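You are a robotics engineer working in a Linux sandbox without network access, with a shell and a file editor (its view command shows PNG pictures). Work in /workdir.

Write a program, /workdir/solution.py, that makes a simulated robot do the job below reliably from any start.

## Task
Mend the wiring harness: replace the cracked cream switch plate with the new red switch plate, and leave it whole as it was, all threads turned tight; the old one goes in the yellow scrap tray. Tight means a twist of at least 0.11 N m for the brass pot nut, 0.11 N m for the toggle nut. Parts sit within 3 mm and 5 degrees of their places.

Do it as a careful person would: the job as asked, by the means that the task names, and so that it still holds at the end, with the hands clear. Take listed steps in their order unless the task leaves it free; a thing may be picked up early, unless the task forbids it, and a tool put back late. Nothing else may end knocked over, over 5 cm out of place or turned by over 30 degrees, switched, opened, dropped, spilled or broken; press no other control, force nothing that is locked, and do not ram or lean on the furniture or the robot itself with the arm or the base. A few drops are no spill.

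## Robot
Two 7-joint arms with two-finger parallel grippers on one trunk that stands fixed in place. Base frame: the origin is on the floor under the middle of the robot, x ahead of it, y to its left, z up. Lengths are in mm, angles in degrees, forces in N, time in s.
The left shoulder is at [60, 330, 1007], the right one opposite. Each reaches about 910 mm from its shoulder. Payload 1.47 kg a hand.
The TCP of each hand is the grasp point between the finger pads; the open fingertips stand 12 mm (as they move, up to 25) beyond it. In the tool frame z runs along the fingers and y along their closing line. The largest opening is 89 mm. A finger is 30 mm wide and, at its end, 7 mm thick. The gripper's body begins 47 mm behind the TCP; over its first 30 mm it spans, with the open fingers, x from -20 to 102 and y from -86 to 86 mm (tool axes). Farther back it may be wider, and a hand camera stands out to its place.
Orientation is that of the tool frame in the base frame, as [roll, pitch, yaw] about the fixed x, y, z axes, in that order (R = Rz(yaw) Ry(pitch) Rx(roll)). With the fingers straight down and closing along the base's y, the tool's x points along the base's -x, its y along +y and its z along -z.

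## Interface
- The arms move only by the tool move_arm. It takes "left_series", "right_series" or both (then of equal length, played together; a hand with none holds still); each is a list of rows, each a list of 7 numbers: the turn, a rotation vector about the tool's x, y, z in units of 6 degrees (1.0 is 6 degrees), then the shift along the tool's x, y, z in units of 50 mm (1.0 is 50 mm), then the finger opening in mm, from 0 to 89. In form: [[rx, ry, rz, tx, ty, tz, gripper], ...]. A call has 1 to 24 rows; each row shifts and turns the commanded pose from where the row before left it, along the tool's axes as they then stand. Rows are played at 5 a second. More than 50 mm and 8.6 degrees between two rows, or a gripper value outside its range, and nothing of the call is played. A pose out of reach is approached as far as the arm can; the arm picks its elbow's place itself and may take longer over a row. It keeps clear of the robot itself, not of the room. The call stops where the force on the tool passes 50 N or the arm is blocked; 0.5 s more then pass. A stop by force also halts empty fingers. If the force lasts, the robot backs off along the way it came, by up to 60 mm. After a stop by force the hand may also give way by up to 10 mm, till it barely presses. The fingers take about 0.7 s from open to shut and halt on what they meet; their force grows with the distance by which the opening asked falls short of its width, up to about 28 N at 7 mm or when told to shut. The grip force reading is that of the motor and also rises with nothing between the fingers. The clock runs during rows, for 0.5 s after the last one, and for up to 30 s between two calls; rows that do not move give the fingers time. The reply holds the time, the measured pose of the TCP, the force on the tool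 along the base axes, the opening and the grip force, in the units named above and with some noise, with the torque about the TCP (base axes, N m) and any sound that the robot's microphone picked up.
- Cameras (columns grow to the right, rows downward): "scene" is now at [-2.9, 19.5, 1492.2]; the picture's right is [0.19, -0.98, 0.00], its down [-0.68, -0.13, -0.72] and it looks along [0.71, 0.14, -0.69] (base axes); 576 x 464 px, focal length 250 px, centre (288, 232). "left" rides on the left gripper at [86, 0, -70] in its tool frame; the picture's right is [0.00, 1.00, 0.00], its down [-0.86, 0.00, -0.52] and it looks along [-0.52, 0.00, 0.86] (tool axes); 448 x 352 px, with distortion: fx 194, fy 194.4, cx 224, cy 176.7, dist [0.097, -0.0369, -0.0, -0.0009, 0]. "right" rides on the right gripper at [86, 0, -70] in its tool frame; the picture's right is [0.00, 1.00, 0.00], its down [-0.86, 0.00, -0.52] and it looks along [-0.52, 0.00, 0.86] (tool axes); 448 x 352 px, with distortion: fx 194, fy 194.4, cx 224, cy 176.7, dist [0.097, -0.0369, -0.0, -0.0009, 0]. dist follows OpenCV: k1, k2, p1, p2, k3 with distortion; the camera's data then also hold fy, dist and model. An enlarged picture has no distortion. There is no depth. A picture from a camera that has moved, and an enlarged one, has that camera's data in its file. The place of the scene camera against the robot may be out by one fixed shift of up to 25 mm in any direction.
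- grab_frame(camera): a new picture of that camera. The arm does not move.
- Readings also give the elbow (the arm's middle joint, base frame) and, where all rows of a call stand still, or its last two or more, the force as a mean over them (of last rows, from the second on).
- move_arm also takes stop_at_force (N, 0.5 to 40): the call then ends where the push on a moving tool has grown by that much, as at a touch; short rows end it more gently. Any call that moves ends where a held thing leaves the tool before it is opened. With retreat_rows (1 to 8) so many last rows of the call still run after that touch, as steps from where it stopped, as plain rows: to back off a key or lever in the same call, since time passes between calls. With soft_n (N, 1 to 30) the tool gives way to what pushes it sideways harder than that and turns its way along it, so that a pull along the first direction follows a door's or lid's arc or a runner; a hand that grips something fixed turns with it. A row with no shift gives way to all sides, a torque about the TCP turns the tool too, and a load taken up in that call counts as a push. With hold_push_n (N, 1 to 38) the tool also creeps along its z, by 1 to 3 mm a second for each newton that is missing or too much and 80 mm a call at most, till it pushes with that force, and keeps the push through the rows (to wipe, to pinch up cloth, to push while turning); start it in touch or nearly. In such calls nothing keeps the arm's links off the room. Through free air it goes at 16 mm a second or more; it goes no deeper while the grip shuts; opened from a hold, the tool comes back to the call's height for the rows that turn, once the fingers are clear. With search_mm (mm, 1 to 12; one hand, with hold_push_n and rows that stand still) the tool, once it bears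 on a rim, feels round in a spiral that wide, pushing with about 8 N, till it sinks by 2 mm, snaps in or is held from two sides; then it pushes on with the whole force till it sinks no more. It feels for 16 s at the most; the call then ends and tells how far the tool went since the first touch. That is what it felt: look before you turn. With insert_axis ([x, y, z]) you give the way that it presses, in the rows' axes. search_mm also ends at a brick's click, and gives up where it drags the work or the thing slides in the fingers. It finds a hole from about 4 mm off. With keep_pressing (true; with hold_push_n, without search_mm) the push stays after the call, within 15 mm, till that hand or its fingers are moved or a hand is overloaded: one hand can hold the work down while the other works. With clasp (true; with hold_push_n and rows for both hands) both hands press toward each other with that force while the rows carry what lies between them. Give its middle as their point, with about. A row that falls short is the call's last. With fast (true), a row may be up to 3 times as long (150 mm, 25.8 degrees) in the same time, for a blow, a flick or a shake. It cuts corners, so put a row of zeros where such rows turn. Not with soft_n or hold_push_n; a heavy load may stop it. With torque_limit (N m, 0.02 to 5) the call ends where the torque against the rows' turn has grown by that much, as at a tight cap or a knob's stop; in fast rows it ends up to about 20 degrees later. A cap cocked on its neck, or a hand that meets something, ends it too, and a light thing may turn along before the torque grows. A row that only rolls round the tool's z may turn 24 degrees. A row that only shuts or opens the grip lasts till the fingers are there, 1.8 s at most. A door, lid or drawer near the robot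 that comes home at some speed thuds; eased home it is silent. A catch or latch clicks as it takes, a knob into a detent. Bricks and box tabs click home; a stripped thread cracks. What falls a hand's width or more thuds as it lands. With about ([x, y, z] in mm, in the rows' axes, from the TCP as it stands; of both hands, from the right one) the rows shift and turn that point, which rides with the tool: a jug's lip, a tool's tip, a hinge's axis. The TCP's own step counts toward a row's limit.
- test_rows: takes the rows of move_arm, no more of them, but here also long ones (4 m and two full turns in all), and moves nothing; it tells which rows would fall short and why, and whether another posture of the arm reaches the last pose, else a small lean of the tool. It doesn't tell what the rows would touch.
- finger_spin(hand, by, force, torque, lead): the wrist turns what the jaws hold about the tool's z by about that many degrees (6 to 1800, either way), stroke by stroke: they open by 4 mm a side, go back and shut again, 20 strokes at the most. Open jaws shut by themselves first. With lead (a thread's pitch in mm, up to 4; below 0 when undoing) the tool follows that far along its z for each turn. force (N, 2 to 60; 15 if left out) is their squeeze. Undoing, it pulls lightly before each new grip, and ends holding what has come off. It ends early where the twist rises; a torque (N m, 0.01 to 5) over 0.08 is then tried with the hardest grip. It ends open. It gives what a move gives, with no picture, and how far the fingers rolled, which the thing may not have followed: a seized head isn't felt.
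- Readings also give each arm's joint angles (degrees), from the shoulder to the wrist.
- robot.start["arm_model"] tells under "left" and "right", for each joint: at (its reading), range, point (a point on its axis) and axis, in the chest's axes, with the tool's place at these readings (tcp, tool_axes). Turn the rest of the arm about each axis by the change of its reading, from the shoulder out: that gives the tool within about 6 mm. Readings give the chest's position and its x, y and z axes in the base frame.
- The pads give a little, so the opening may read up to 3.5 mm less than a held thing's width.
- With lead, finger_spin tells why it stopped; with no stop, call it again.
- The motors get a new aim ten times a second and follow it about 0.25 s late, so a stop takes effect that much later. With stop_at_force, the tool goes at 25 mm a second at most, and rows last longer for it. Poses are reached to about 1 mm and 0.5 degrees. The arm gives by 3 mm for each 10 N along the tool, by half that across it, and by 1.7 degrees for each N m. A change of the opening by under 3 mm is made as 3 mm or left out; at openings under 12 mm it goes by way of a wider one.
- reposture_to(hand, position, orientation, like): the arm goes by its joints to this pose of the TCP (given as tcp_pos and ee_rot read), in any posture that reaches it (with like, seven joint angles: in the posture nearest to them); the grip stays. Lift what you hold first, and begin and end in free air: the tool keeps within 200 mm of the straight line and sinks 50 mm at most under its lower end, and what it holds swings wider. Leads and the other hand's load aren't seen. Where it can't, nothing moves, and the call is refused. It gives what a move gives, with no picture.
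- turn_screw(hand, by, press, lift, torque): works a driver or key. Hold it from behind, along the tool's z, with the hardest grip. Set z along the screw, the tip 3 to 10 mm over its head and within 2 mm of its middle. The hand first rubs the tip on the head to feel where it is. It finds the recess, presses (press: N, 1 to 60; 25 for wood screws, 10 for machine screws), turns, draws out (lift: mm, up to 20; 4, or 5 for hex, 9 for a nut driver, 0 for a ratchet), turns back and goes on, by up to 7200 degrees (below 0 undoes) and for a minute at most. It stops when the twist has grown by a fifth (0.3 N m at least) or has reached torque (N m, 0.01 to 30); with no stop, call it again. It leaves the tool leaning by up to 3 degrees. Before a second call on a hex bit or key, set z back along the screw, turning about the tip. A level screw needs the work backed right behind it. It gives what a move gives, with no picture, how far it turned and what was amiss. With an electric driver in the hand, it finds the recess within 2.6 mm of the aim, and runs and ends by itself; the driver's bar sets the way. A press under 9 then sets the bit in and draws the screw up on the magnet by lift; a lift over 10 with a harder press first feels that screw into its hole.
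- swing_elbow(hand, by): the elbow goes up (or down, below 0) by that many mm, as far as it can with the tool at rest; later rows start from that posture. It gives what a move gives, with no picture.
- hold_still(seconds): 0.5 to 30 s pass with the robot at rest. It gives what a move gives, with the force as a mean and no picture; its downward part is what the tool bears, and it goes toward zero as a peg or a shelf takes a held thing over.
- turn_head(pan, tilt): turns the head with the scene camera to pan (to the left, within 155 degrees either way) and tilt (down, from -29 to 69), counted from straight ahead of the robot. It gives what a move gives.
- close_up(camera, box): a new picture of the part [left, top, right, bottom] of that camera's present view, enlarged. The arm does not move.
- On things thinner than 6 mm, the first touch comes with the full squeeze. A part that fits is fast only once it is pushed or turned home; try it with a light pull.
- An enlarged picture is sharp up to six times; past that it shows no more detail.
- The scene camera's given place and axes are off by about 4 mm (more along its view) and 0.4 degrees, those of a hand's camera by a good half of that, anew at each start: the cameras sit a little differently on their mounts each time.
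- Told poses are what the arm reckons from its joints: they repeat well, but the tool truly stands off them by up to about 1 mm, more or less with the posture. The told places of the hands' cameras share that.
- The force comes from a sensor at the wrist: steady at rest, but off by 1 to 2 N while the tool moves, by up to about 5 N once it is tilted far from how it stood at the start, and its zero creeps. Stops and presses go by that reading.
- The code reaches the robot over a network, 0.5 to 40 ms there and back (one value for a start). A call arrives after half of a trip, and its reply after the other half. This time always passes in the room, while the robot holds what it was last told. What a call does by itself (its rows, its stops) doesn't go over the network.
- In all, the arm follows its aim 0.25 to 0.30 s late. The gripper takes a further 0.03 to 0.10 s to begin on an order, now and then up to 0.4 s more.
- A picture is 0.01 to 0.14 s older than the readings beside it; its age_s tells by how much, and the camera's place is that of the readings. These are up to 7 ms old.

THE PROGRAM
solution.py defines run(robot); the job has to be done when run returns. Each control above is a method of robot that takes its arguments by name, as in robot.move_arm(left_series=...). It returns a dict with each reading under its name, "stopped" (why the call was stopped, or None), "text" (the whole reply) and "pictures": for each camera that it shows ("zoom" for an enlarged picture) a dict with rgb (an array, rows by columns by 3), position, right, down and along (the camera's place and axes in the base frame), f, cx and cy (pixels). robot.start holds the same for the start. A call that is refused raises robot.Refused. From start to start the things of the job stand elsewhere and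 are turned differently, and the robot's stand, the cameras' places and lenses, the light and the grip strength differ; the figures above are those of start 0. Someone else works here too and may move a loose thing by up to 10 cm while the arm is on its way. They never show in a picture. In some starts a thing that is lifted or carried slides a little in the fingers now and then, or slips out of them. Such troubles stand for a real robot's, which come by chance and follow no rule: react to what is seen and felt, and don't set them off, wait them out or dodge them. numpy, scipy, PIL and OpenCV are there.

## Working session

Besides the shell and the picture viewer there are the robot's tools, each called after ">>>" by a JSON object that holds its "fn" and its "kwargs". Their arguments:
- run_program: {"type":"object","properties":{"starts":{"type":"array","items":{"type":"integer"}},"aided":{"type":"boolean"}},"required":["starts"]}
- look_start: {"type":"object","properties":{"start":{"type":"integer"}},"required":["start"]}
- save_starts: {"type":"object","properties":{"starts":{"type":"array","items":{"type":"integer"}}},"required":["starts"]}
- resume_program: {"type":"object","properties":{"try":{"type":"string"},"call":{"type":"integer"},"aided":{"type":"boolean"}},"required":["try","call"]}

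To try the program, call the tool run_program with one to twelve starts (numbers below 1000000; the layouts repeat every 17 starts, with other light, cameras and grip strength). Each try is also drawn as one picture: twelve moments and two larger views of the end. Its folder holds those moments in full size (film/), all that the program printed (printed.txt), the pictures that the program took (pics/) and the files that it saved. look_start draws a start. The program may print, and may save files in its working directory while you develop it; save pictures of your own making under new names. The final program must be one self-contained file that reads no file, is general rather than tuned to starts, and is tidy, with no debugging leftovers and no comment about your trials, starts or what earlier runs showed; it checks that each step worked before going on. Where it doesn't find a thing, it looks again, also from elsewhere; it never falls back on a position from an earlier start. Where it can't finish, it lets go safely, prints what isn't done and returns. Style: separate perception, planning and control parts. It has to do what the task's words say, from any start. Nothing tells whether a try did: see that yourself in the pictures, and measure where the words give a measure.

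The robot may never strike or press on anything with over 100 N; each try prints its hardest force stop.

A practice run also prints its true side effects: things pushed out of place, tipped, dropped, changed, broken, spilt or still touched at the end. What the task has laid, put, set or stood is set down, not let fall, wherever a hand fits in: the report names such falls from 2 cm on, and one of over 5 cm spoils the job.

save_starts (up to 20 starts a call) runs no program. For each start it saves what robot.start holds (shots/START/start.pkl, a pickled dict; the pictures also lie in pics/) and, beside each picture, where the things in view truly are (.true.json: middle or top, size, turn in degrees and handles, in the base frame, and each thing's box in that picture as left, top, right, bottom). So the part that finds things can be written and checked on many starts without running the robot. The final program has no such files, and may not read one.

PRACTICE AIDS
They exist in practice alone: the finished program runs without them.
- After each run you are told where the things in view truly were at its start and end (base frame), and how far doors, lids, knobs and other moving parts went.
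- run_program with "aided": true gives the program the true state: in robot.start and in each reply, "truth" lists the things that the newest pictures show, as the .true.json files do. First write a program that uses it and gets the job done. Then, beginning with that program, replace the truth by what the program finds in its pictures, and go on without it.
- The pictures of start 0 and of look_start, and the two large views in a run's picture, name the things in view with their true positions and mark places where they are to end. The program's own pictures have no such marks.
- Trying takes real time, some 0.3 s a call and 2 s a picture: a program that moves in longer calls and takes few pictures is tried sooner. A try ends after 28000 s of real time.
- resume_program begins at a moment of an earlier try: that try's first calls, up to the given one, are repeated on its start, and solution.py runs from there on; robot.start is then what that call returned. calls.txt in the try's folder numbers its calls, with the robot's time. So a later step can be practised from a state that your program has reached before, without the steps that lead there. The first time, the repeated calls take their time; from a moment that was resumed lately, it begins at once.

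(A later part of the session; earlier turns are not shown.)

```bash
cd /workdir; cat src/00_head.py src/22_things.py src/40_plan.py
```

```text
"""Replaces the cracked switch plate of a wiring harness with the new one.

Lengths are in mm, angles in degrees, forces in N, torques in N m; places are in the robot's base frame.
The file has four parts: geometry, perception, control and planning.
"""
import itertools
import math
from dataclasses import dataclass, field

import cv2
import numpy as np
from scipy import ndimage
from scipy.spatial import ConvexHull
from scipy.spatial.transform import Rotation


class Fault(Exception):
    """A step did not work."""


class Lost(Fault):
    """A wide search found nothing, so there is little to gain from many more."""



# ======================================================================================================
# Perception: the things of the job
# ======================================================================================================

BENCH_HEIGHT = 900.0        # the first guess; the hands measure it


@dataclass(eq=False)
class Kind:
    """A kind of small round part. Its frame lies in the middle of its underside."""
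    name: str
    body: Shape
    face: Shape             # the sharp rims of its ends, which show better than its mirroring sides
    width: float
    height: float
    seat: float             # of its underside over the plate
    pitch: float = 0.0      # of its thread
    two_faced: bool = True  # it is the same either way up

    @property
    def shape(self):
        return self.body + self.face

    def middle_height(self, tilt):
        """How high its middle is over what it rests on."""
        return (self.height * abs(math.cos(math.radians(tilt))) + self.width * math.sin(math.radians(tilt))) / 2

    def poses_about(self, middle):
        """A choice of all its poses with the middle at a point."""
        poses = []
        for tilt in (0, 30, 60, 90) if self.two_faced else (0, 45, 90, 135, 180):
            count = max(1, round(20 * math.sin(math.radians(tilt))))
            span = 180.0 if self.two_faced and tilt == 90 else 360.0
            for axes in (tipped(span * k / count, tilt) for k in range(count)):
                poses.append(Pose(middle - self.height / 2 * axes[:, 2], axes))
        return poses

    def middle(self, pose):
        return pose.place(self.height / 2 * UP)

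    def foot(self, pose):
        """The point under its middle on what it rests on."""
        return self.middle(pose) - self.middle_height(pose.tilt) * UP

    def end_for_end(self, pose):
        return pose.nudged([0.0, 0.0, self.body.corners[:, 2].max(), 0.0, 180.0, 0.0])


def ring(name, width, height, radii, sunk, seat, pitch=0.0):
    """A bevelled ring, from the radii of its bore, its top and its side."""
    bore, top, side = radii
    body = lathed((top, 0.0), (side, 0.5), (side, height - 0.5), (top, height))
    face = rim(circle(top, height)) + rim(circle(bore, height - sunk))
    return Kind(name, body, face + face.placed(Pose(height * UP, tipped(0.0, 180.0))), width, height, seat, pitch)


WASHER = ring("washer", 26.0, 4.0, (5.41, 12.42, 12.9), sunk=0.0, seat=0.0)
POT_NUT = ring("brass pot nut", 17.0, 5.0, (4.64, 8.04, 8.3), sunk=0.5, seat=4.0, pitch=0.8)
TOGGLE_NUT = ring("toggle nut", 20.2, 6.0, (5.89, 9.55, 9.8), sunk=0.5, seat=0.0, pitch=1.0)
KNOB = Kind("knob", lathed((9.3, 0.0), (9.3, 14.6), (8.0, 16.3)),
            rim(circle(8.0, 16.3)) + rim(circle(9.3, 0.0)[::-1]) + rim(circle(3.2, 0.0)[::-1]),
            19.0, 18.0, seat=11.0, two_faced=False)

# The holder's frame lies in the middle of the plate's top, with x toward the toggle switch.
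PLATE_LENGTH, PLATE_WIDTH, PLATE_THICKNESS, PLATE_HEIGHT = 170.0, 38.0, 2.0, 44.0
PLATE = slab(PLATE_LENGTH, PLATE_WIDTH, 19.0, -PLATE_THICKNESS, 0.0)
BASE = slab(200.0, 84.0, 5.0, -PLATE_HEIGHT, -36.0)     # up to its bevel
HARNESS = slab(197.0, 81.0, 3.0, -36.0, -34.0) + slab(150.0, 30.0, 1.0, -34.0, -PLATE_THICKNESS)
SHAFT = lathed((3.0, 9.0), (3.0, 20.9)) + lathed((3.0, 20.9), (2.3, 22.0)) + rim(circle(2.3, 22.0))
LEVER = lathed((2.6, 13.5), (4.0, 22.8), (2.5, 26.0))
TRAY_FLOOR, REST_HEIGHT = 4.0, 17.0
TRAY = slab(208.0, 84.0, 8.0, 0.0, 24.0) + rim(rounded_rectangle(202.0, 78.0, 6.0, 24.0))
TRAY_WALLS = Shape([(box(*sides, (0.0, 24.0)), True) for sign in (-1, 1) for sides in (
    ((-104, 104), (39 * sign, 42 * sign)), ((101 * sign, 104 * sign), (-42, 42)))])
REST = slab(190.0, 96.0, 4.0, 0.0, 7.0) + Shape([(box((x - 4, x + 4), (-48, 48), (7, 15)), True) for x in (-28, 28)])
REST_OFFSET = 26.0      # of its middle from that of the new plate, away from the holder
BOARD_HEIGHT, PEG_HEIGHT = 8.0, 12.0
BOARD = slab(204.0, 92.0, 4.0, -BOARD_HEIGHT, 0.0)
PEG_PLACES = ((-76.5, -24, 6.2), (-76.5, 24, 6.2), (-25.5, -24, 6.2), (-25.5, 24, 6.2), (25.5, 24, 7.2))
PEGS = sum((lathed((radius, 0.0), (radius, 6.0), (radius - 2.1, PEG_HEIGHT)).placed(Pose(at((x, y), 0.0)))
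            for x, y, radius in PEG_PLACES), Shape())


@dataclass(eq=False)
class Post:
    """A threaded bushing on the holder, with the shaft or lever that stands out of it."""
    x: float
    radius: float
    thread_top: float
    stem: Shape
    top: float

    @property
    def frame(self):
        return Pose(np.array([self.x, 0.0, 0.0]))

    def shape(self, kinds):
        """How the post looks with these kinds of parts on it, in the holder's frame."""
        shape, covered = Shape(), 0.0
        for kind in sorted(kinds, key=lambda kind: kind.seat):
            shape += kind.shape.placed(Pose(kind.seat * UP))
            covered = kind.seat + kind.height
        if covered < self.thread_top:
            shape += lathed((self.radius, covered), (self.radius, self.thread_top - 0.2))
        return (shape + self.stem if covered < self.top else shape).placed(self.frame)


END_POT, MIDDLE_POT = Post(-54.0, 4.75, 9.0, SHAFT, 22.0), Post(0.0, 4.75, 9.0, SHAFT, 22.0)
TOGGLE = Post(56.0, 5.85, 6.0, LEVER, 26.0)
POSTS = (END_POT, MIDDLE_POT, TOGGLE)
HOLES = sum((rim(circle(post.radius + 0.1, 0.0, post.x)) for post in POSTS), Shape())


def gripper_shape(opening):
    """The fingers with their links and the near face of the gripper's body, in the tool frame."""
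    tip, inner = tip_length(opening), opening / 2
    layers = [(box((-20, 50), (-86, 86), (-47, -48)), True)]
    for side in (np.array([1, 1, 1]), np.array([1, -1, 1])):
        end = box((-15.5, 15.5), (inner - 0.6, inner + 8), (tip + 0.5, tip - 25))
        link = np.vstack([box((-15.5, 15.5), (inner, inner + 22), (tip - 20,)), box((-20, 20), (inner, 70), (-47,))])
        layers += [(end * side, True), (link * side, True)]
    return Shape(layers)


CAMERA_HOUSING = Shape([(box((0, 102), (-35, 35), (-47, -77)), True)])


# ======================================================================================================
# Planning: where things are, and which arm takes them how
# ======================================================================================================

HOVER = 63.0        # of the TCP over the fitted plate: the fingertips then pass over the knobs
HEADING = {"right": -90.0, "left": 90.0}
FAR_LEAN = 25.0                             # of the tool, for a part beyond its upright reach
TIP_OVER_FROM, TIP_OVER_TO = -20.0, 45.0    # its lean in taking a toppled part and in setting it down


@dataclass(eq=False)
class Part:
    """A small part of the harness."""
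    kind: Kind
    post: Post
    fitted: bool = True
    pose: Pose = None       # where it was last seen while it is off its post
    tumbled: bool = False   # it has fallen since, and may lie at any tilt
    blocked: list = field(default_factory=list)     # the tool's poses in which it could not be taken there

    @property
    def name(self):
        return self.kind.name

    @property
    def shape(self):
        return self.kind.shape

    @property
    def width(self):
        return self.kind.width

    @property
    def opening(self):
        """Of the fingers that go for it."""
        return self.width + 10.0

    @property
    def post_opening(self):
        """The same on the holder, where they have to come down within the narrow plate."""
        return self.width + 6.0 if self.kind is WASHER else self.opening

    @property
    def foot(self):
        return self.kind.foot(self.pose)

    @property
    def upright(self):
        return self.pose.tilt < 10.0

    @property
    def toppled(self):
        """It would not fall upright if it were set down as it is."""
        return self.pose.tilt > (65.0 if self.kind.two_faced else 35.0)


@dataclass(eq=False)
class Plate:
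    name: str
    fitted: bool
    pose: Pose = None
    tumbled: bool = False
    blocked: list = field(default_factory=list)
    shape = PLATE + HOLES
    width = PLATE_WIDTH


class Layout:
    """What is known of the things on the bench."""

    def __init__(self):
        pots = (END_POT, MIDDLE_POT)
        self.knobs = [Part(KNOB, post) for post in pots]
        self.nuts = [Part(POT_NUT, post) for post in pots] + [Part(TOGGLE_NUT, TOGGLE)]
        self.washers = [Part(WASHER, post) for post in pots]
        self.parts = self.knobs + self.nuts + self.washers
        self.old_plate, self.new_plate = Plate("old plate", True), Plate("new plate", False)
        self.holder = self.tray = self.rest = self.board = None
        self.spots = self.room = None       # points of the bench, and how far it is bare round each
        self.covered = None                 # which of them lie under an unknown thing

    @property
    def bench(self):
        return self.holder.pos[2] - PLATE_HEIGHT if self.holder else BENCH_HEIGHT

    @property
    def hover(self):
        return self.bench + PLATE_HEIGHT + HOVER

    @property
    def holder_outline(self):
        return BASE + PLATE if self.old_plate.fitted or self.new_plate.fitted else BASE

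    @property
    def pegs(self):
        return PEGS.placed(self.board) if self.board else Shape()

    def kinds_on(self, post):
        return [part.kind for part in self.parts if part.post is post and part.fitted]

    def posts_shape(self):
        return sum((post.shape(self.kinds_on(post)) for post in POSTS), Shape())

    def things(self, but=None):
        """The shape of all known things as they stand."""
        shape = (self.holder_outline + HARNESS + self.posts_shape()).placed(self.holder)
        shape += TRAY_WALLS.placed(self.tray) + REST.placed(self.rest)
        if self.board:
            shape += (BOARD + PEGS).placed(self.board)
        for thing in self.parts + [self.old_plate, self.new_plate]:
            if thing is not but and not thing.fitted:
                shape += thing.shape.placed(thing.pose)
        return shape

    def mark_of(self, post):
        """What shows where a post's axis is, however far its nut is turned down."""
        kinds = self.kinds_on(post)
        if KNOB not in kinds and any(kind.pitch for kind in kinds):
            return ((WASHER.body if WASHER in kinds else Shape()) + post.stem).placed(post.frame)
        return post.shape(kinds)

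    def seat(self, part):
        return self.holder.place([part.post.x, 0.0, part.kind.seat])

    def thread_start(self, part):
        return self.holder.place([part.post.x, 0.0, part.post.thread_top])

    def is_on_post(self, part):
        """Tells whether a loose part has fallen back onto its own post."""
        offset = part.kind.middle(part.pose) - self.seat(part)
        return np.linalg.norm(offset[:2]) < 5.0 and offset[2] > -4.0

    def lying_level(self, plate_pose):
        """A plate's pose if it lies flat on whatever is at about its height."""
        tops = self.bench + np.array([PLATE_THICKNESS, TRAY_FLOOR + PLATE_THICKNESS, REST_HEIGHT, PLATE_HEIGHT])
        return Pose(at(plate_pose.pos, tops[np.abs(tops - plate_pose.pos[2]).argmin()]), yawed(plate_pose.yaw))

    def in_tray(self, plate):
        return np.all(np.abs(self.tray.local(plate.pose.place(PLATE.corners))) < [104.0, 42.0, 16.0])

    def along_holder(self, side):
        """The tool's axes for work on the holder: the camera looks along it, toward the arm's own side."""
        return downward(HEADING[side] + wrap(self.holder.yaw - HEADING[side], 180.0))

    def across_holder(self, side):
        """The direction across the holder that leads toward an arm's shoulder."""
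        across = self.holder.axes[:, 1]
        return across * np.sign(across @ (SHOULDERS[side] - self.holder.pos))

    def margin(self, side, position):
        return reach_margin(side, at(position, self.hover), downward(0.0))

    def side_for(self, *positions):
        """The arm that reaches the first position and, if it can be, the next; the right one by choice."""
        return max(("right", "left"), key=lambda side: [min(self.margin(side, p), 5.0) for p in positions])

    def distances(self, position):
        return np.linalg.norm((self.spots - position)[:, :2], axis=1)

    def rule_out(self, position, radius):
        self.room = np.minimum(self.room, np.maximum(self.distances(position) - radius, 0.0))

    def loose_parts(self, but):
        return [part for part in self.parts if part is not but and not part.fitted]

    def may_lie_at(self, part, position):
        """Tells whether what looks like a part at a position is neither inside the bench nor another part."""
        for other in self.parts:
            place = self.seat(other) if other.fitted else other.foot
            apart = np.linalg.norm((position - place)[:2])
            if other is not part and apart < 11.0 and position[2] < place[2] + other.kind.height - 2.0:
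                return False
        return position[2] > self.bench - 6.0

    def meets_other_part(self, part, line):
        """Tells whether a line of sight runs through the middle of another part."""
        poses = [(other.kind, Pose(self.seat(other)) if other.fitted else other.pose) for other in self.parts
                 if other is not part]
        return any(np.linalg.norm(line - kind.middle(pose), axis=1).min() < 6.0 for kind, pose in poses)

    def places_in_line(self, view, point):
        """Where the middle of a loose part can be if it shows at a point: low, or else on the holder."""
        places = np.array([view.at_height(point, self.bench + height) for height in np.arange(1.0, 68.0, 2.0)])
        over_holder = np.all(np.abs(self.holder.local(places)[:, :2]) < [90.0, 28.0], axis=1)
        return places[over_holder | (places[:, 2] < self.bench + 28.0)]

    def free_spot(self, side, thing):
        """A roomy spot of bare bench within reach, near the holder and clear of the loose parts."""
        merit = 20 * np.minimum(self.room, 35) + 6 * np.minimum(self.room, 80)
        merit -= self.distances(self.holder.pos) + 0.3 * self.distances(SHOULDERS[side])
        later_side = self.side_for(self.seat(thing)) if thing in self.parts else side
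        radius = np.linalg.norm(thing.shape.corners[:, :2], axis=1).max()
        usable = (self.room > radius + 2.0) & ((self.spots - self.tray.pos) @ (self.tray.pos - self.holder.pos) < 0)
        for other in self.loose_parts(but=thing):
            usable &= self.distances(other.pose.pos) > radius + 40.0
        spots = (at(spot, self.bench) for spot in self.spots[usable][np.argsort(-merit[usable])]
                 if min(self.margin(side, spot), self.margin(later_side, spot)) > 15.0)
        best, most_room = None, -np.inf
        for spot in itertools.islice(spots, 0, 600, 4):
            room = self.room_round(thing, spot, self.tools_round(side, thing, spot, 0.0)).max(initial=-20.0)
            if room > most_room:
                best, most_room = spot, room
            if room > 4.5:
                break
        if best is None:
            raise Fault(f"there is no room for the {thing.name}")
        return best

    def room_round(self, part, foot, tools):
        """How much room the closing fingers and the camera have in each pose, among what rises above a foot."""
        unknown = self.spots[self.covered] * [1, 1, 0] + (self.bench + 5) * UP
        points = np.vstack([self.things(but=part).roofs(), unknown])
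        away, rise = np.linalg.norm((points - foot)[:, :2], axis=1), points[:, 2] - foot[2]
        points = points[(rise > 2.0) & (away < np.minimum(50.0 + rise, 120.0))]
        local = np.array([tool.local(points) for tool in tools]).reshape(len(tools), len(points), 3)
        gripper = gripper_shape(part.width + 10.0) + gripper_shape(part.width) + CAMERA_HOUSING
        return gripper.gaps(local).min(axis=1, initial=6.0)

    def tools_round(self, side, part, foot, lean, offset=0.0, axis=UP):
        """The poses with the fingertips down round a part that the arm reaches, at headings all round."""
        tilt = math.degrees(math.acos(np.clip(axis[2], -1.0, 1.0)))
        first = bearing(axis) if 10.0 < tilt < 170.0 else self.holder.yaw
        depth = 0.6 * part.kind.middle_height(tilt) if isinstance(part, Part) else 0.0
        headings = first + np.arange(0.0, 360.0, 15.0)
        tools = [tool_round(foot, part.width + 10.0, heading, lean, offset, depth) for heading in headings]
        return [tool for tool in tools if ease_of(side, tool, tool.pos[2] + 25.0) > 0.0]

    @staticmethod
    def best_tool(side, part, tools, room, merits):
        """The best of these poses: roomy, plain, and unlike any that has failed."""
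        if not tools:
            raise Fault(f"the {side} hand does not reach the place of the {part.name}")
        merits = np.where(room > 1.5, room / 2 + merits, 3 * room - 6.0 + np.minimum(merits, 0.0))
        for k, tool in enumerate(tools):
            merits[k] -= abs(wrap(heading_of(tool.axes) - HEADING[side])) / 90
            merits[k] -= 4 * sum(likeness(tool, other) for other in part.blocked)
        return tools[merits.argmax()]

    def way_down(self, side, thing, spot, lean):
        """The tool's axes for setting a thing down."""
        tools = self.tools_round(side, thing, spot, lean)
        return self.best_tool(side, thing, tools, self.room_round(thing, spot, tools), 0.0).axes

    def way_round(self, side, part):
        """The tool's pose for taking a loose part by its sides; a toppled one, by choice, ready to be tipped up."""
        axis, tools, merits = part.pose.axes[:, 2], [], []
        grips = [(0.0, offset, -abs(offset) / 4) for offset in (0.0, -6.0, 6.0, -12.0, 12.0)]
        for lean, offset, merit in grips + [(FAR_LEAN, 0.0, -7.0), (TIP_OVER_FROM, 0.0, 6.0)]:
            for tool in self.tools_round(side, part, part.foot, lean, offset, axis):
                tips_up = part.toppled and (part.pose.tilt > 170.0 or tool.axes[:, 0] @ at(axis, 0.0) > 0.0)
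                askew = abs(axis @ tool.axes[:, 1])
                if lean >= 0 or tips_up and askew < 0.2:
                    tools.append(tool)
                    merits.append(merit - 25.0 * askew * (1.15 - askew))
        on_low_edge = np.minimum(self.room_round(part, part.kind.middle(part.pose) - 1.2 * UP, tools), 1.0)
        room = np.maximum(self.room_round(part, part.foot, tools), on_low_edge)
        return self.best_tool(side, part, tools, room, merits)

    def view_headings(self, side, position):
        """Two headings at which a hand's camera sees a position with the holder behind it."""
        along = np.clip(self.holder.local(position)[0], -70.0, 70.0)
        inward = bearing(self.holder.place([along, 0.0, 0.0]) - position)
        headings = inward + np.array([-40.0, 40.0, -110.0, 110.0])
        return [heading for heading in headings if abs(wrist_roll(side, position, heading)) < 150.0][:2]


def tool_round(foot, opening, heading, lean, offset, depth):
    """The tool's pose with the fingertips down at a foot. Leaning ones cross its axis at a depth above the foot."""
    axes = downward(heading, lean)
    tip = foot + offset * axes[:, 0]
    if lean:
        tip = tip + depth * UP + (math.copysign(15.0, lean) - depth / axes[2, 0]) * axes[:, 0]
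    return Pose(tip - tip_length(opening) * axes[:, 2], axes)


def likeness(tool, other):
    """How much two poses of the tool cover the same ground, from zero to one."""
    turned = wrap(heading_of(tool.axes) - heading_of(other.axes), 180.0)
    leant = math.degrees(np.linalg.norm(tool.axes[:, 2] - other.axes[:, 2]))
    shifted = np.linalg.norm((tool.pos - other.pos)[:2])
    return math.exp(-(turned / 45.0) ** 2 - (leant / 20.0) ** 2 - (shifted / 14.0) ** 2)


def plate_grip(end, lean, depth=6.0):
    """A plate's pose in the tool frame when the pads take the middles of its long edges."""
    axes, tip = downward(end, lean), -(depth + PLATE_THICKNESS / 2) * UP
    if lean:
        slope = math.tan(math.radians(lean))
        ahead = (min(depth / slope, 30.0 * math.cos(math.radians(lean))) - depth * slope) / 2
        tip = tip + ahead * yawed(end)[:, 0] + 15.0 * axes[:, 0]
    return Pose(tip - tip_length(PLATE_WIDTH) * axes[:, 2], axes).inverse()


def plate_tool(pose, grip):
    """The tool's pose for taking a plate. Of one that leans on something, it goes for the lower edge and leans less."""
    roll = math.degrees(math.asin(pose.axes[2, 1]))
    less = roll - np.clip(roll, -10.0, 10.0)
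    frame = pose.nudged([0.0, 0.0, 0.0, -less, 0.0, 0.0]).raised(-PLATE_WIDTH / 2 * abs(math.sin(math.radians(less))))
    return frame.carrying(grip.inverse())


def ease_of(side, tool, hover):
    """How easily an arm takes a tool pose and the one above it: below zero it cannot."""
    margin = min(reach_margin(side, at(tool.pos, z), tool.axes) for z in (tool.pos[2], hover + 12.0))
    return min(margin - 6.0, 150.0 - abs(wrist_roll(side, tool.pos, heading_of(tool.axes))))


def choose_plate_grip(source, targets, hover, side_in_use):
    """The arm and the grip that reach a plate and one of its targets, with as little lean as will do."""
    options = []
    for side, end, lean in itertools.product(SHOULDERS, (0.0, 180.0), (0.0, 15.0, 30.0, 45.0)):
        grip = plate_grip(end, lean)
        ease = lambda pose: ease_of(side, plate_tool(pose, grip), hover)
        worst = min(ease(source), max(map(ease, targets)))
        options.append((10 * min(worst, 8.0) - lean + 20.0 * (side == side_in_use), side, grip))
    return max(options, key=lambda option: option[0])[1:]
```

```bash
cd /workdir; cat src/30_ctrl.py src/10_geom.py
```

```text
# ======================================================================================================
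# Control
# ======================================================================================================

class Hand:
    """One arm with its gripper and camera. It keeps track of the commanded pose and checks each move."""

    ROW_SHIFT, ROW_TURN, ROW_ROLL, MAX_ROWS = 40.0, 8.0, 23.0, 24

    def __init__(self, robot, side):
        self.robot, self.side, self.sounds = robot, side, ""
        self.offset = np.zeros(3)       # of the tool from its told place
        self.read(robot.start)
        self.adopt_pose()
        self.camera = HandCamera(robot, side, self.pose)
        self.aim_opening = min(self.opening, WIDE_OPEN)

    def read(self, reply):
        value = lambda name: reply[f"{self.side}_{name}"]
        self.pos = value("tcp_pos") + self.offset
        self.axes = Rotation.from_euler("xyz", value("ee_rot"), degrees=True).as_matrix()
        self.force = np.array(reply.get(f"{self.side}_mean force", value("force")), float)
        self.twist = -float(np.dot(value("wrist_torque"), self.axes[:, 2]))
        self.opening, self.joints = value("opening"), list(value("joint angles"))
        self.stopped = reply["stopped"]
        self.sounds += "".join(line for line in reply["text"].splitlines() if line.startswith("heard"))

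    def call(self, control, **arguments):
        try:
            self.read(getattr(self.robot, control)(**arguments))
        except self.robot.Refused as refusal:
            raise Fault(f"{control} was refused for the {self.side} arm: {refusal}")
        if self.stopped and "left the tool" in self.stopped:
            self.adopt_pose()
            raise Fault("it slipped out of the fingers")

    def adopt_pose(self):
        self.aim, self.aim_axes = self.pos.copy(), self.axes.copy()

    def correct_height(self, by):
        """From now on counts the tool's place that much higher."""
        self.offset, self.pos, self.aim = (place + by * UP for place in (self.offset, self.pos, self.aim))

    def look(self, points):
        return self.camera.look(self.pose, self.offset, self.opening, points)

    @property
    def pose(self):
        return Pose(self.pos, self.axes)

    @property
    def tip(self):
        """The point between the fingertips."""
        return self.pos + self.axes[:, 2] * tip_length(self.opening)

    @property
    def wrist(self):
        """How far the wrist is rolled clockwise from the middle of its range."""
        return self.joints[6] * (1 if self.side == "right" else -1)

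    def misses(self, pos, axes, shift, angle):
        return np.linalg.norm(self.pos - pos) > shift or np.linalg.norm(turn_vector(axes.T @ self.axes)) > angle

    def still_rows(self, count):
        return [[0.0] * 6 + [self.aim_opening]] * count

    def rows_to(self, pos, axes, step, roll, roll_step):
        """Rows along a straight line. With no roll given, the tool rolls the way round that the wrist allows."""
        z0, z1 = self.aim_axes[:, 2], axes[:, 2]
        normal = np.cross(z0, z1)
        swung = math.degrees(math.atan2(np.linalg.norm(normal), z0 @ z1))
        swing = normal / max(np.linalg.norm(normal), 1e-9) * swung
        if roll is None:
            shoulder = SHOULDERS[self.side]
            roll = -self.wrist - wrap(bearing(pos - shoulder) - bearing(self.aim - shoulder))
        roll += wrap(turn_vector((turn(swing) @ self.aim_axes).T @ axes)[2] - roll)
        turning = abs(roll) / roll_step if swung < 1e-6 else (abs(roll) + swung) / self.ROW_TURN
        count = max(1, math.ceil(np.linalg.norm(pos - self.aim) / step), math.ceil(turning))
        rows, before = [], self.aim_axes
        for k in range(1, count + 1):
            after = turn(swing * k / count) @ self.aim_axes @ yawed(roll * k / count)
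            shift = before.T @ (pos - self.aim) / count
            rows.append([*turn_vector(before.T @ after).round(7) / 6, *shift / 50, self.aim_opening])
            before = after
        return rows

    def play(self, rows, **options):
        rows = [[float(v) for v in row] for row in rows]
        for first in range(0, len(rows), self.MAX_ROWS):
            self.call("move_arm", **{f"{self.side}_series": rows[first:first + self.MAX_ROWS]}, **options)
            if self.stopped:
                break

    def move(self, pos=None, axes=None, step=ROW_SHIFT, roll=None, roll_step=ROW_TURN, rest=0, **stops):
        """Goes toward a pose. Tells whether a stop that was asked for came, and fails on any other."""
        pos = self.aim if pos is None else np.array(pos, float)
        axes = self.aim_axes if axes is None else axes
        self.play(self.rows_to(pos, axes, step, roll, roll_step) + self.still_rows(rest), **stops)
        way = pos - self.aim
        if not self.stopped:
            self.aim, self.aim_axes = pos.copy(), axes.copy()
        elif "row's line" in self.stopped and np.linalg.norm(way) > 0.1:
            self.aim = self.aim + unit(way) * ((self.pos - self.aim) @ unit(way))
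        else:
            self.adopt_pose()
        if self.stopped and not stops:
            raise Fault(f"the {self.side} arm was stopped: {self.stopped}")
        return bool(self.stopped)

    def set_pose(self, pos, axes):
        """Commands a pose that the tool is already close to, which clears what the rows' sum has drifted."""
        self.call("reposture_to", hand=self.side, position=[float(v) for v in pos - self.offset], like=self.joints,
                  orientation=[float(v) for v in Rotation.from_matrix(axes).as_euler("xyz", degrees=True)])
        self.aim, self.aim_axes = pos.copy(), axes.copy()

    def travel(self, pos=None, axes=None, opening=None, step=ROW_SHIFT, exact=False):
        """Goes to a pose in free air and makes sure that it has arrived."""
        pos = self.aim if pos is None else np.array(pos, float)
        axes = self.aim_axes if axes is None else axes
        if opening is not None:
            self.aim_opening = float(np.clip(opening, 0.0, WIDE_OPEN))
        for _ in range(3):
            self.move(pos, axes, step, rest=1)
            if not self.misses(pos, axes, 5.0, 3.0):
                break
            self.adopt_pose()
        else:
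            raise Fault(f"the {self.side} arm does not reach {pos.round()}")
        if exact or self.misses(pos, axes, 1.5, 0.7):
            self.set_pose(pos, axes)

    def home_in(self, tool, point):
        """Takes the last tenths of a millimetre off a held point's way to where a pose puts it, by aiming past."""
        for slack in np.linspace(0.25, 0.6, 8):
            shift, spin = at(tool.place(point) - self.pose.place(point), 0.0), turn_vector(tool.axes @ self.axes.T)[2]
            if np.linalg.norm(shift) < slack and abs(spin) < 0.8 * slack:
                break
            self.move(self.aim + 0.8 * shift, yawed(spin) @ self.aim_axes, rest=1)

    def rise(self, height, step=ROW_SHIFT, **stops):
        return self.move(at(self.aim, height), step=step, **stops)

    def descend(self, lowest, slow=7.0, force=2.0):
        """Goes straight down, the last stretch slowly, and tells whether it came to bear on something."""
        if self.aim[2] > lowest + slow + 2 and self.rise(lowest + slow, step=3.0, stop_at_force=force + 1):
            return True
        return self.aim[2] > lowest + 0.1 and self.rise(lowest, step=1.0, stop_at_force=force)

    def comes_up(self, height):
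        """Goes straight up, slowly at first, and tells whether nothing held it back."""
        stretches = ((min(self.aim[2] + 12, height), 2.0), (height, 5.0))
        return not any(self.rise(z, step, stop_at_force=8.0) for z, step in stretches)

    def lift(self, height):
        if not self.comes_up(height):
            raise Fault("it is caught")

    def resists_pull(self):
        """Tries with a light pull whether the held thing is fast."""
        height = self.aim[2]
        fast = self.rise(height + 3.0, step=0.75, stop_at_force=3.0)
        self.rise(height)
        return fast

    def feel_into_place(self, width, push=4.0):
        """Feels round in a spiral till the held part sinks, then takes the push off it."""
        down = [float(v) for v in self.aim_axes.T @ -UP]
        self.play(self.still_rows(3), hold_push_n=push, search_mm=width, insert_axis=down)
        self.set_pose(self.pos + 0.5 * UP, self.aim_axes)

    def set_fingers(self, opening):
        """Opens or shuts the fingers. The arm yields upward where they bear on something, so the aim follows."""
        self.aim_opening = float(np.clip(opening, 0.0, WIDE_OPEN))
        self.play(self.still_rows(1))
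        if self.stopped:
            self.adopt_pose()
        elif self.pos[2] - self.aim[2] > 0.9:
            self.aim[2] = self.pos[2]
        return self.opening

    def grip(self, width):
        """Shuts the fingers and makes sure that they hold something of this width."""
        if not width - 3.5 < self.set_fingers(0.0) < width + 1.5:
            raise Fault(f"the fingers closed to {self.opening:.1f} mm where {width:.0f} mm were expected")

    def roll_by(self, degrees, pos=None, roll_step=ROW_ROLL, **stops):
        """Rolls the tool clockwise about its axis. Returns how far it got."""
        before = self.aim_axes
        stopped = self.move(pos, before @ yawed(degrees), roll=degrees, roll_step=roll_step, **stops)
        if not stopped:
            return degrees
        middle = degrees / 2
        return middle + wrap(turn_vector(before.T @ self.axes)[2] - middle)

    def mean_twist(self, readings=4):
        """The twist with which the held thing resists a clockwise roll."""
        twists = [self.twist]
        for _ in range(readings - 1):
            self.play(self.still_rows(1))
            twists.append(self.twist)
        return float(np.mean(twists))


class NutDriver:
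    """Turns a nut with the fingertips, stroke by stroke. Way 1 is clockwise, way -1 undoes."""

    STROKE = 225.0              # whole flats of the nut, so that each new grip lies on flats again
    THREAD = 6.05 * 360.0       # from loose to tight
    SEATED_TWIST, ENOUGH_TWIST, AIM_TWIST = 0.15, 0.15, 0.19

    def __init__(self, hand, kind, seat, way):
        """Brings the fingertips down round the nut till they touch its seat."""
        self.hand, self.kind, self.way = hand, kind, way
        self.axes = downward(bearing(seat - SHOULDERS[hand.side]) - 180.0 + way * self.STROKE / 2)
        hand.travel(at(seat, hand.aim[2]), self.axes, opening=kind.width + 8)
        hand.travel(opening=kind.width + 4.5, exact=True)
        level = seat[2] + tip_length(hand.opening)
        if not hand.descend(level - 4.0, slow=8.5) or hand.pos[2] > level + 2.0:
            raise Fault(f"the fingers do not get down round the {kind.name}")
        self.middle = at(seat, hand.pos[2] + 1.15)
        hand.move(self.middle + 0.25 * way * UP, rest=1)

    def stroke(self, **stops):
        self.hand.grip(self.kind.width)
        return self.hand.roll_by(self.way * self.STROKE, self.middle - 0.25 * self.way * UP, **stops)

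    def wind_back(self):
        """Lets go and rolls back by whole flats."""
        hand, start = self.hand, self.middle + 0.25 * self.way * UP
        axes = self.axes @ yawed(wrap(turn_vector(self.axes.T @ hand.aim_axes)[2], 45.0))
        hand.set_fingers(self.kind.width + 8)
        hand.move(start, axes, roll_step=hand.ROW_ROLL)
        if hand.misses(start, axes, 1.0, 0.7):
            hand.travel(exact=True)

    def undo(self, at_least):
        """Turns at least that far, and ends with the loose nut in the fingers."""
        for count in range(1, 22):
            self.stroke()
            if count * self.STROKE > at_least and not self.hand.resists_pull():
                return
            self.wind_back()
        raise Fault(f"the {self.kind.name} does not come off")

    def start(self):
        for _ in range(3):
            self.stroke()
            started = self.hand.resists_pull()
            self.wind_back()
            if started:
                return
        raise Fault(f"the {self.kind.name} does not take the thread")

    def run_down(self):
        """Turns a started nut till it is tight, and returns the twist that it took."""
        turned = self.STROKE
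        for _ in range(14):
            rolled = self.stroke(torque_limit=self.SEATED_TWIST)
            turned += rolled
            self.wind_back()
            if rolled < self.STROKE or turned > self.THREAD:
                twist = self.tighten()
                if twist >= self.ENOUGH_TWIST:
                    return twist
        raise Fault(f"the {self.kind.name} does not get tight")

    def tighten(self):
        """Rolls on through a flat in small steps. Returns the greatest twist that two steps in a row averaged."""
        hand, twists, greatest = self.hand, [0.0], 0.0
        zero = hand.mean_twist()
        hand.grip(self.kind.width)
        while len(twists) <= 16 and greatest < self.AIM_TWIST:
            hand.roll_by(4.0, self.middle)
            twists.append(hand.twist - zero)
            greatest = max(greatest, float(np.mean(twists[-2:])))
        self.wind_back()
        return greatest

# ======================================================================================================
# Geometry
# ======================================================================================================

UP = np.array([0.0, 0.0, 1.0])
SHOULDERS = {"left": np.array([60.0, 330.0, 1007.0]), "right": np.array([60.0, -330.0, 1007.0])}
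ARM_LENGTH = 649.0                  # shoulder to wrist centre, stretched
WRIST_BACK, WRIST_SIDE = 247.0, 76.0  # wrist centre behind and beside the TCP
WIDE_OPEN = 89.0


def turn(vector):
    """The rotation matrix of a rotation vector in degrees."""
    return Rotation.from_rotvec(np.radians(vector)).as_matrix()


def turn_vector(matrix):
    return np.degrees(Rotation.from_matrix(matrix).as_rotvec())


def yawed(degrees):
    return turn([0.0, 0.0, degrees])


def wrap(degrees, period=360.0):
    return (degrees + period / 2) % period - period / 2


def unit(vector):
    return vector / np.linalg.norm(vector, axis=-1, keepdims=True)


def at(xy, z):
    return np.array([xy[0], xy[1], z], float)


def box(xs, ys, zs):
    return np.array(list(itertools.product(xs, ys, zs)), float)


def bearing(vector):
    return math.degrees(math.atan2(vector[1], vector[0]))


def tipped(heading, tilt):
    """Axes whose z leans toward a heading."""
    return yawed(heading) @ turn([0.0, tilt, 0.0])


def downward(heading, lean=0.0):
    """Tool axes with the fingers down and the camera looking along a heading, leant about the closing line."""
    return tipped(heading, lean) @ np.diag([-1.0, 1.0, -1.0])


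def heading_of(axes):
    return bearing(axes[:, 1]) - 90.0


def lean_of(axes):
    return math.degrees(math.asin(axes[2, 0]))


def tip_length(opening):
    """How far the fingertips stand beyond the TCP: the fingers swing on 55 mm links."""
    return math.sqrt(55.0 ** 2 - (opening / 2 - 9.0) ** 2) - 30.0


def reach_margin(side, position, axes):
    """How much farther the arm could stretch at this pose of the TCP."""
    wrist = position - WRIST_BACK * axes[:, 2] - SHOULDERS[side]
    along = wrist @ axes[:, 2]
    across = np.linalg.norm(wrist - along * axes[:, 2])
    return ARM_LENGTH - math.hypot(across - WRIST_SIDE, along)


def wrist_roll(side, position, heading):
    """About how far the wrist is rolled clockwise from the middle of its range."""
    return wrap(bearing(position - SHOULDERS[side]) - heading - 180.0)


def within_reach(side, position, axes, margin=15.0):
    """The position, drawn toward the shoulder as far as needed."""
    position = np.array(position, float)
    inward = unit(at(SHOULDERS[side] - position, 0.0))
    while reach_margin(side, position, axes) < margin:
        position += 2.0 * inward
    return position


@dataclass
class Pose:
    pos: np.ndarray
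    axes: np.ndarray = field(default_factory=lambda: np.eye(3))

    def place(self, points):
        """From the thing's own frame to the outer one."""
        return self.pos + np.asarray(points, float) @ self.axes.T

    def local(self, points):
        return (np.asarray(points, float) - self.pos) @ self.axes

    def carrying(self, inner):
        return Pose(self.place(inner.pos), self.axes @ inner.axes)

    def seen_from(self, frame):
        return Pose(frame.local(self.pos), frame.axes.T @ self.axes)

    def inverse(self):
        return Pose(np.zeros(3)).seen_from(self)

    def raised(self, height):
        return Pose(self.pos + height * UP, self.axes)

    def turned(self, degrees):
        return Pose(self.pos, self.axes @ yawed(degrees))

    def nudged(self, change):
        """Shifted and turned along and about its own axes."""
        return Pose(self.place(change[:3]), self.axes @ turn(change[3:]))

    @property
    def yaw(self):
        return bearing(self.axes[:, 0])

    @property
    def tilt(self):
        return math.degrees(math.acos(np.clip(self.axes[2, 2], -1.0, 1.0)))
```

```bash
cd /workdir; cat dev/hook.py dev/hook2.py dev/pinj.py; echo ------; cat dev/lint.py | head -40; grep -n "def gaps" -A22 src/20_perc.py; grep -n "def roofs" -A22 src/20_perc.py; grep -n "def held_pose" -A25 src/*.py
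```

```text
import builtins,time,pickle,os
np.set_printoptions(precision=2,suppress=True,linewidth=200)
_log=open('log.txt','w')
def log(*a): builtins.print(*a,file=_log,flush=True)
def short(r,names=('knob','nut','washer','switch plate','holder','tray','rest','peg')):
    return ' '.join('%s%s/%d/%d'%(t['name'].split()[-2][:3]+t['name'].split()[-1][:3],[int(v) for v in t['centre']],t.get('yaw',0),t.get('tilt',0)) for t in r.get('truth',[]) if any(n in t['name'] for n in names) and 'centre' in t).replace(', ',',')
class Spy:
    def __init__(s,robot):
        s._r=robot;s.start=robot.start;s.Refused=robot.Refused;s.n=0;s.seen=set();s.last=robot.start;s.truth=robot.start.get('truth');s.side='right';s.k=0
    def __getattr__(s,name):
        f=getattr(s._r,name)
        def call(**kw):
            r=f(**kw);s.n+=1
            if 'truth' in r:s.truth=r['truth']
            if 'clock' in r:
                s.last=r
                h=kw.get('hand') or ('left' if 'left_series' in kw else 'right')
                o={k:v for k,v in kw.items() if 'series' not in k and k not in('hand','position','orientation','like','insert_axis')}
                n=len(kw.get(h+'_series',[]))
                log('%d %s%s %s t%.0f'%(s.n,h[0],n or ' '+name,o or '',r['clock']),r[h+'_tcp_pos'],r[h+'_ee_rot'],'j7',r[h+'_joint angles'][6],'F',r[h+'_force'],'Tz',r[h+'_wrist_torque'][2],'op',r[h+'_opening'],r[h+'_finger_force'])
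                for ln in r['text'].split('\n'):
                    if not ln.startswith(('clock','left_','right_','chest','head pan','left joints','right joints')): log('     >>',ln[:150].replace('the force on the tool changed by as much as was asked','touch').split('; the commanded')[0])
            for c,p in r.get('pictures',{}).items():
                s.k+=1
                h=kw.get('camera','scene')
                L=s.last
                pickle.dump(dict(p,camera=h,truth=r.get('truth'),call=s.n,**({'tcp':L[h+'_tcp_pos'],'rpy':L[h+'_ee_rot'],'op':L[h+'_opening']} if h!='scene' else {})),open('p%04d.pkl'%s.n,'wb'))
                log('%d pic %s'%(s.n,h))
            now=set(short(r).split())
            if now-s.seen: log('     TRUTH',' '.join(sorted(now-s.seen)))
            s.seen=now|{x for x in s.seen if x[:6] not in {y[:6] for y in now}} if now else s.seen
            return r
        return call
def thing(robot,name): return [t for t in robot.truth if t['name']==name]
def snap(a,P,width):
    d=a.axes.T@(np.array(P)-a.pos)-[86,0,-70];z=d@[-.515,0,.857]
    u,v=224+194*d[1]/z,176.7+194*(d@[-.857,0,-.515])/z
    w=min(448,max(75,width*194/z));h=w*352/448
    u=min(max(u,w/2),448-w/2);v=min(max(v,h/2),352-h/2)
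    return a.robot.close_up(camera=a.side,box=[u-w/2,v-h/2,u+w/2,v+h/2])
def guarded(f):
    def run(robot):
        import traceback
        try: return f(Spy(robot))
        except Exception as e:
            log(traceback.format_exc()); builtins.print('EXC',repr(e)[:200],traceback.extract_tb(e.__traceback__)[1].lineno)
    return run

# ---- dev instrumentation ----
def _wrap_vision():
    g=globals();depth=[0]
    def inst(name):
        f=g[name]
        def w(view,*a,**k):
            depth[0]+=1
            try: m=f(view,*a,**k)
            finally: depth[0]-=1
            if depth[0]==0:
                p=m.pose;tv=turn_vector(p.axes@yawed(-p.yaw)) if name!='held_pose' else turn_vector(downward(0)@p.axes)
                log('  SEE',sys._getframe(1).f_code.co_name,name,p.pos,'yaw %.1f'%p.yaw,tv,'q%.2f'%m.quality)
                sh=a[0]+a[1] if name=='find_oblong' else a[0]
                P=view.tool.carrying(p) if name=='held_pose' else p
                if not hasattr(view,'im'): view.im=np.ascontiguousarray(view.rgb[...,::-1].astype(np.uint8))
                _,px,_=view.edge_lines(sh,P,5)
                for q,s in zip(px,view.shows(px)):
                    if np.abs(q).max()<2000: cv2.circle(view.im,(int(q[0]*16),int(q[1]*16)),8,(0,255,0) if s else (255,0,255),-1,cv2.LINE_AA,4)
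                view.txt=getattr(view,'txt',0)+1
                cv2.putText(view.im,'%d %s q%.2f'%(SPY[0].n,sys._getframe(1).f_code.co_name,m.quality),(3,14*view.txt),0,0.45,(0,255,255),1)
                cv2.imwrite('v%04d.jpg'%SPY[0].n,view.im)
                pickle.dump(dict(eye=(view.eye.pos,view.eye.axes),tool=(view.tool.pos,view.tool.axes) if hasattr(view,'tool') else None,free=np.packbits(view.free)),open('e%04d.pkl'%SPY[0].n,'wb'))
            return m
        g[name]=w
    for n in ('search','find_oblong','held_pose'): inst(n)
import sys
SPY=[None]
_wrap_vision()
_lp=locate_part
def locate_part(views,kind,line,last):
    m=_lp(views,kind,line,last);foot=line[0];mid=m.pose.place(kind.height/2*UP)
    log('  LOC',SPY[0].n,kind.name,mid,'tilt %.0f dir %.0f q%.2f'%(m.pose.tilt,bearing(m.pose.axes[:,2]),m.quality))
    ims=[]
    for v in views:
        im=np.ascontiguousarray(v.rgb[...,::-1].astype(np.uint8))
        for q in v.edge_lines(kind.shape,m.pose,5)[1]: cv2.circle(im,(int(q[0]*16),int(q[1]*16)),8,(0,255,0),-1,cv2.LINE_AA,4)
        ims.append(im)
    im=np.hstack(ims);cv2.putText(im,'%d q%.2f t%.0f'%(SPY[0].n,m.quality,m.pose.tilt),(3,14),0,0.5,(0,255,255),1);cv2.imwrite('l%04d.jpg'%SPY[0].n,im)
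    pickle.dump(dict(views=[dict(rgb=v.rgb.astype(np.uint8),eye=(v.eye.pos,v.eye.axes),f=v.focal,c=v.centre,free=np.packbits(v.free)) for v in views],kind=kind.name,foot=foot,line=line,last=last,truth=SPY[0].truth),open('l%04d.pkl'%SPY[0].n,'wb'))
    return m
_la=look_alikes
def look_alikes(view,shape,poses,reach,step,**k):
    t=time.time();ms=_la(view,shape,poses,reach,step,**k)
    log('  ALIKE',SPY[0].n,'%.0fs'%(time.time()-t),' '.join('%s/%d/%.2f'%(m.pose.pos.astype(int),m.pose.tilt,m.quality) for m in ms[:6]))
    pickle.dump(dict(eye=(view.eye.pos,view.eye.axes),tool=None,free=np.packbits(view.free),mid=poses[0].pos),open('e%04d.pkl'%SPY[0].n,'wb'))
    return ms
_print=print
def print(*a):
    e=sys.exc_info()[1]
    if e is not None and not isinstance(e,Fault): import traceback;log(traceback.format_exc())
    log('PRINT',SPY[0].n,*a);_print(SPY[0].n,*a)
_attempt=Job.attempt
def attempt(self,name,step,args):
    log('STEP',SPY[0].n,name);return _attempt(self,name,step,args)
Job.attempt=attempt
_run=run
@guarded
def run(robot):
    SPY[0]=robot
    _run(robot);_print('clock',robot.last['clock'])

# ---- dev: deliberate plate drops ----
import random
_lpl=locate_plate
def locate_plate(views,rough,line):
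    t0=time.time();m=_lpl(views,rough,line);a=m.pose.axes
    print('LOCP',m.pose.pos,'yaw %.0f pitch %.0f roll %.0f q%.2f %.0fs'%(m.pose.yaw,-math.degrees(math.asin(a[2,0])),math.degrees(math.asin(a[2,1])),m.quality,time.time()-t0))
    ims=[]
    for v in views:
        im=np.ascontiguousarray(v.rgb[...,::-1].astype(np.uint8))
        for q in v.edge_lines(PLATE+HOLES,m.pose,5)[1]: cv2.circle(im,(int(q[0]*16),int(q[1]*16)),8,(0,255,0),-1,cv2.LINE_AA,4)
        ims.append(im)
    im=np.hstack(ims);cv2.putText(im,'%d q%.2f t%.0f'%(SPY[0].n,m.quality,m.pose.tilt),(3,14),0,0.5,(0,255,255),1);cv2.imwrite('k%04d.jpg'%SPY[0].n,im)
    pickle.dump(dict(views=[dict(rgb=v.rgb.astype(np.uint8),eye=(v.eye.pos,v.eye.axes),f=v.focal,c=v.centre,free=np.packbits(v.free)) for v in views],last=LAST[0],truth=SPY[0].truth),open('k%04d.pkl'%SPY[0].n,'wb'))
    return m
LAST=[None]
def ptruth(plate):
    return [(t['centre'],t['yaw'],t['tilt']) for t in SPY[0].truth if ('red' if 'new' in plate.name else 'cream') in t['name'] and 'centre' in t]
def pdrop(job,plate,u):
    L,h=job.layout,job.hand
    if plate is L.old_plate:
        tool=max((job.tool_for(L.tray.turned(e)) for e in (0,180)),key=lambda t:ease_of(h.side,t,L.hover));a=job.tool_for(L.holder)
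        if abs(wrap(heading_of(a.axes)-heading_of(tool.axes)))>120: a=job.tool_for(L.holder.turned(180))
        goal=at(tool.pos,L.hover+15)
    else:
        tool=job.tool_for(L.holder);across=L.holder.axes[:,1];aside=across*np.sign(across@(SHOULDERS[h.side]-tool.pos))
        goal=at(tool.pos+42*aside-55*tool.axes[:,2],L.hover+10);a=job.tool_for(REST0[0])
    p=at(a.pos,L.hover+10)*(1-u)+goal*u;ax=turn(turn_vector(tool.axes@a.axes.T)*u)@a.axes
    job.go_near(p,ax)
    plate.pose,plate.tumbled=h.pose.carrying(job.grip),True;job.load=None;LAST[0]=(plate.name,plate.pose.pos,plate.pose.yaw)
    h.aim_opening=50;h.move(h.aim+unit(goal-a.pos)*[4,4,0],rest=5);h.move(rest=3)
    print('DROP',plate.name,u,ptruth(plate))
REST0=[None]
def pcycle(job,plate,u,state):
    L=job.layout;tg=[L.holder] if plate is L.new_plate else [L.tray.turned(e) for e in (0,180)]
    if plate in LOST: return
    if job.faults>=MAXF: print('LOST',plate.name,ptruth(plate));LOST.append(plate);return
    if not state:
        if job.load is not plate: job.find_plate(plate);job.pick_plate(plate,tg)
        pdrop(job,plate,u);state['n']=SPY[0].n
    job.find_plate(plate);job.pick_plate(plate,tg)
    job.look(surroundings(plate.shape,job.hand.pose.carrying(job.grip),6),at_load=True)
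    print('OK',plate.name,SPY[0].n-state['n'],'calls',job.grip.pos,ptruth(plate))
def steps(job):
    L=job.layout;job.felt_height=944.0
    for k,p in enumerate(L.parts): p.fitted=False;p.pose=Pose(np.array([600.+50*(k%3),-400-50*(k//3),900]))
    S=[("find",job.get_bearings,()),("note",lambda:REST0.__setitem__(0,(job.find_plate(L.new_plate),L.new_plate.pose)[1]),())]
    S+=[("old",pcycle,(job,L.old_plate,u,{})) for u in OLD]
    S+=[("scrap",lambda:L.old_plate in LOST or job.scrap_old_plate(),())]
    S+=[("new",pcycle,(job,L.new_plate,u,{})) for u in NEW]
    S+=[("fit",lambda:LOST or job.fit_new_plate(),())]
    return S
Job.steps=steps;LOST=[];Job.withdraw=lambda job:None
------
import ast,re,collections,builtins,sys
src=open('/workdir/solution.py').read();t=ast.parse(src)
defs=set()
for n in ast.walk(t):
    if isinstance(n,(ast.FunctionDef,ast.ClassDef)): defs.add(n.name)
for n in t.body+[m for c in t.body if isinstance(c,ast.ClassDef) for m in c.body]:
    if isinstance(n,ast.Assign):
        for x in ast.walk(n):
            if isinstance(x,ast.Name) and isinstance(x.ctx,ast.Store): defs.add(x.id)
use=collections.Counter()
for n in ast.walk(t):
    if isinstance(n,ast.Name) and isinstance(n.ctx,ast.Load): use[n.id]+=1
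    if isinstance(n,ast.Attribute) and isinstance(n.ctx,ast.Load): use[n.attr]+=1
    if isinstance(n,ast.Attribute) and isinstance(n.ctx,ast.Store): defs.add(n.attr)
print('unused',[d for d in defs if not use[d] and not d.startswith('__')])
g={};exec(src,g)
for f in ast.walk(t):
    if isinstance(f,ast.FunctionDef):
        st={x.id for x in ast.walk(f) if isinstance(x,ast.Name) and isinstance(x.ctx,ast.Store)}|{a.arg for x in ast.walk(f) if isinstance(x,ast.arguments) for a in x.args+[v for v in (x.vararg,x.kwarg) if v]}|{x.name for x in ast.walk(f) if isinstance(x,(ast.FunctionDef,ast.ExceptHandler))}
        ld={x.id for x in ast.walk(f) if isinstance(x,ast.Name) and isinstance(x.ctx,ast.Load)}
        u=[v for v in ld if v not in st and v not in g and not hasattr(builtins,v)];w=[v for v in st if v not in ld and v not in('_','self',f.name,None)]
        if u or w: print(f.name,f.lineno,'undefined',u,'unused',w)
52:    def gaps(self, points):
53-        """About how far each point lies outside the bodies."""
54-        planes = [ConvexHull(body).equations for body in self.bodies]
55-        return np.min([(points @ plane[:, :3].T + plane[:, 3]).max(axis=-1) for plane in planes], axis=0)
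56-
57-    def roofs(self):
58-        """Points round and over each body, at the height of its top."""
59-        points = []
60-        for body in self.bodies:
61-            hull = ConvexHull(body[:, :2])
62-            grid = box(*(np.arange(low, high, 5.0) for low, high in zip(hull.min_bound, hull.max_bound)), (1.0,))
63-            inside = grid[(grid @ hull.equations.T).max(axis=1) < 0]
64-            points.append(np.vstack([spaced(body[hull.vertices], 3.0)[0], inside]) * [1, 1, 0] + body[:, 2].max() * UP)
65-        return np.vstack(points)
66-
67-    def contour(self, eye, spacing):
68-        """Points along the edges that are seen from the eye, with their directions."""
69-        along = unit(self.corners.mean(axis=0) - eye)
70-        across = np.linalg.svd(along[None])[2][1:]
71-        flatten = lambda points: 1000 * (points - eye) @ across.T / ((points - eye) @ along)[:, None]
72-        points, directions = np.zeros((0, 3)), np.zeros((0, 3))
73-        for loop, solid in self.layers:
74-            if solid:
57:    def roofs(self):
58-        """Points round and over each body, at the height of its top."""
59-        points = []
60-        for body in self.bodies:
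61-            hull = ConvexHull(body[:, :2])
62-            grid = box(*(np.arange(low, high, 5.0) for low, high in zip(hull.min_bound, hull.max_bound)), (1.0,))
63-            inside = grid[(grid @ hull.equations.T).max(axis=1) < 0]
64-            points.append(np.vstack([spaced(body[hull.vertices], 3.0)[0], inside]) * [1, 1, 0] + body[:, 2].max() * UP)
65-        return np.vstack(points)
66-
67-    def contour(self, eye, spacing):
68-        """Points along the edges that are seen from the eye, with their directions."""
69-        along = unit(self.corners.mean(axis=0) - eye)
70-        across = np.linalg.svd(along[None])[2][1:]
71-        flatten = lambda points: 1000 * (points - eye) @ across.T / ((points - eye) @ along)[:, None]
72-        points, directions = np.zeros((0, 3)), np.zeros((0, 3))
73-        for loop, solid in self.layers:
74-            if solid:
75-                loop = loop[cv2.convexHull(flatten(loop).astype(np.float32), returnPoints=False)[:, 0]]
76-                planes = ConvexHull(flatten(loop)).equations
77-                seen = (flatten(points) @ planes[:, :2].T + planes[:, 2]).max(axis=1) > 2.0
78-                points, directions = points[seen], directions[seen]
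79-            elif unit(np.cross(loop[1] - loop[0], loop[2] - loop[1])) @ unit(eye - loop[0]) < 0.12:
src/24_cams.py:179:def held_pose(view, shape, taken, is_round):
src/24_cams.py-180-    """Where a thing lies in the fingers, in the tool frame. Since it was taken it can have slid and turned.
src/24_cams.py-181-
src/24_cams.py-182-    A bevel makes a round part look smaller and so lower than it is: low matches have to be clearly better.
src/24_cams.py-183-    """
src/24_cams.py-184-    start, spin = view.tool.carrying(taken), 0.0 if is_round else 0.7
src/24_cams.py-185-    starts = [start.nudged([0, 0, z, 0, tilt, 0]) for z in (3, 0, -3, -7) for tilt in (0, -12, 12, -24, 24)]
src/24_cams.py-186-    unmoved = search(view, shape, [start], 4.0, 0.5, [1, 0.7, 0, 2, 0, spin]).pose
src/24_cams.py-187-    leeway = [2, 0.7, 2, 2, 6, spin]
src/24_cams.py-188-    matches = candidates(view, shape, starts, 8.0, 0.7, leeway) + [fit(view, shape, unmoved, leeway, 3.0)]
src/24_cams.py-189-    if is_round:
src/24_cams.py-190-        match = max(matches, key=lambda match: match.quality - 0.03 * max(start.pos[2] - match.pose.pos[2], 0.0))
src/24_cams.py-191-    else:
src/24_cams.py-192-        match = steadied(view, shape, ranked(matches)[0], start)
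src/24_cams.py-193-    return Match(match.pose.seen_from(view.tool), match.quality)
```

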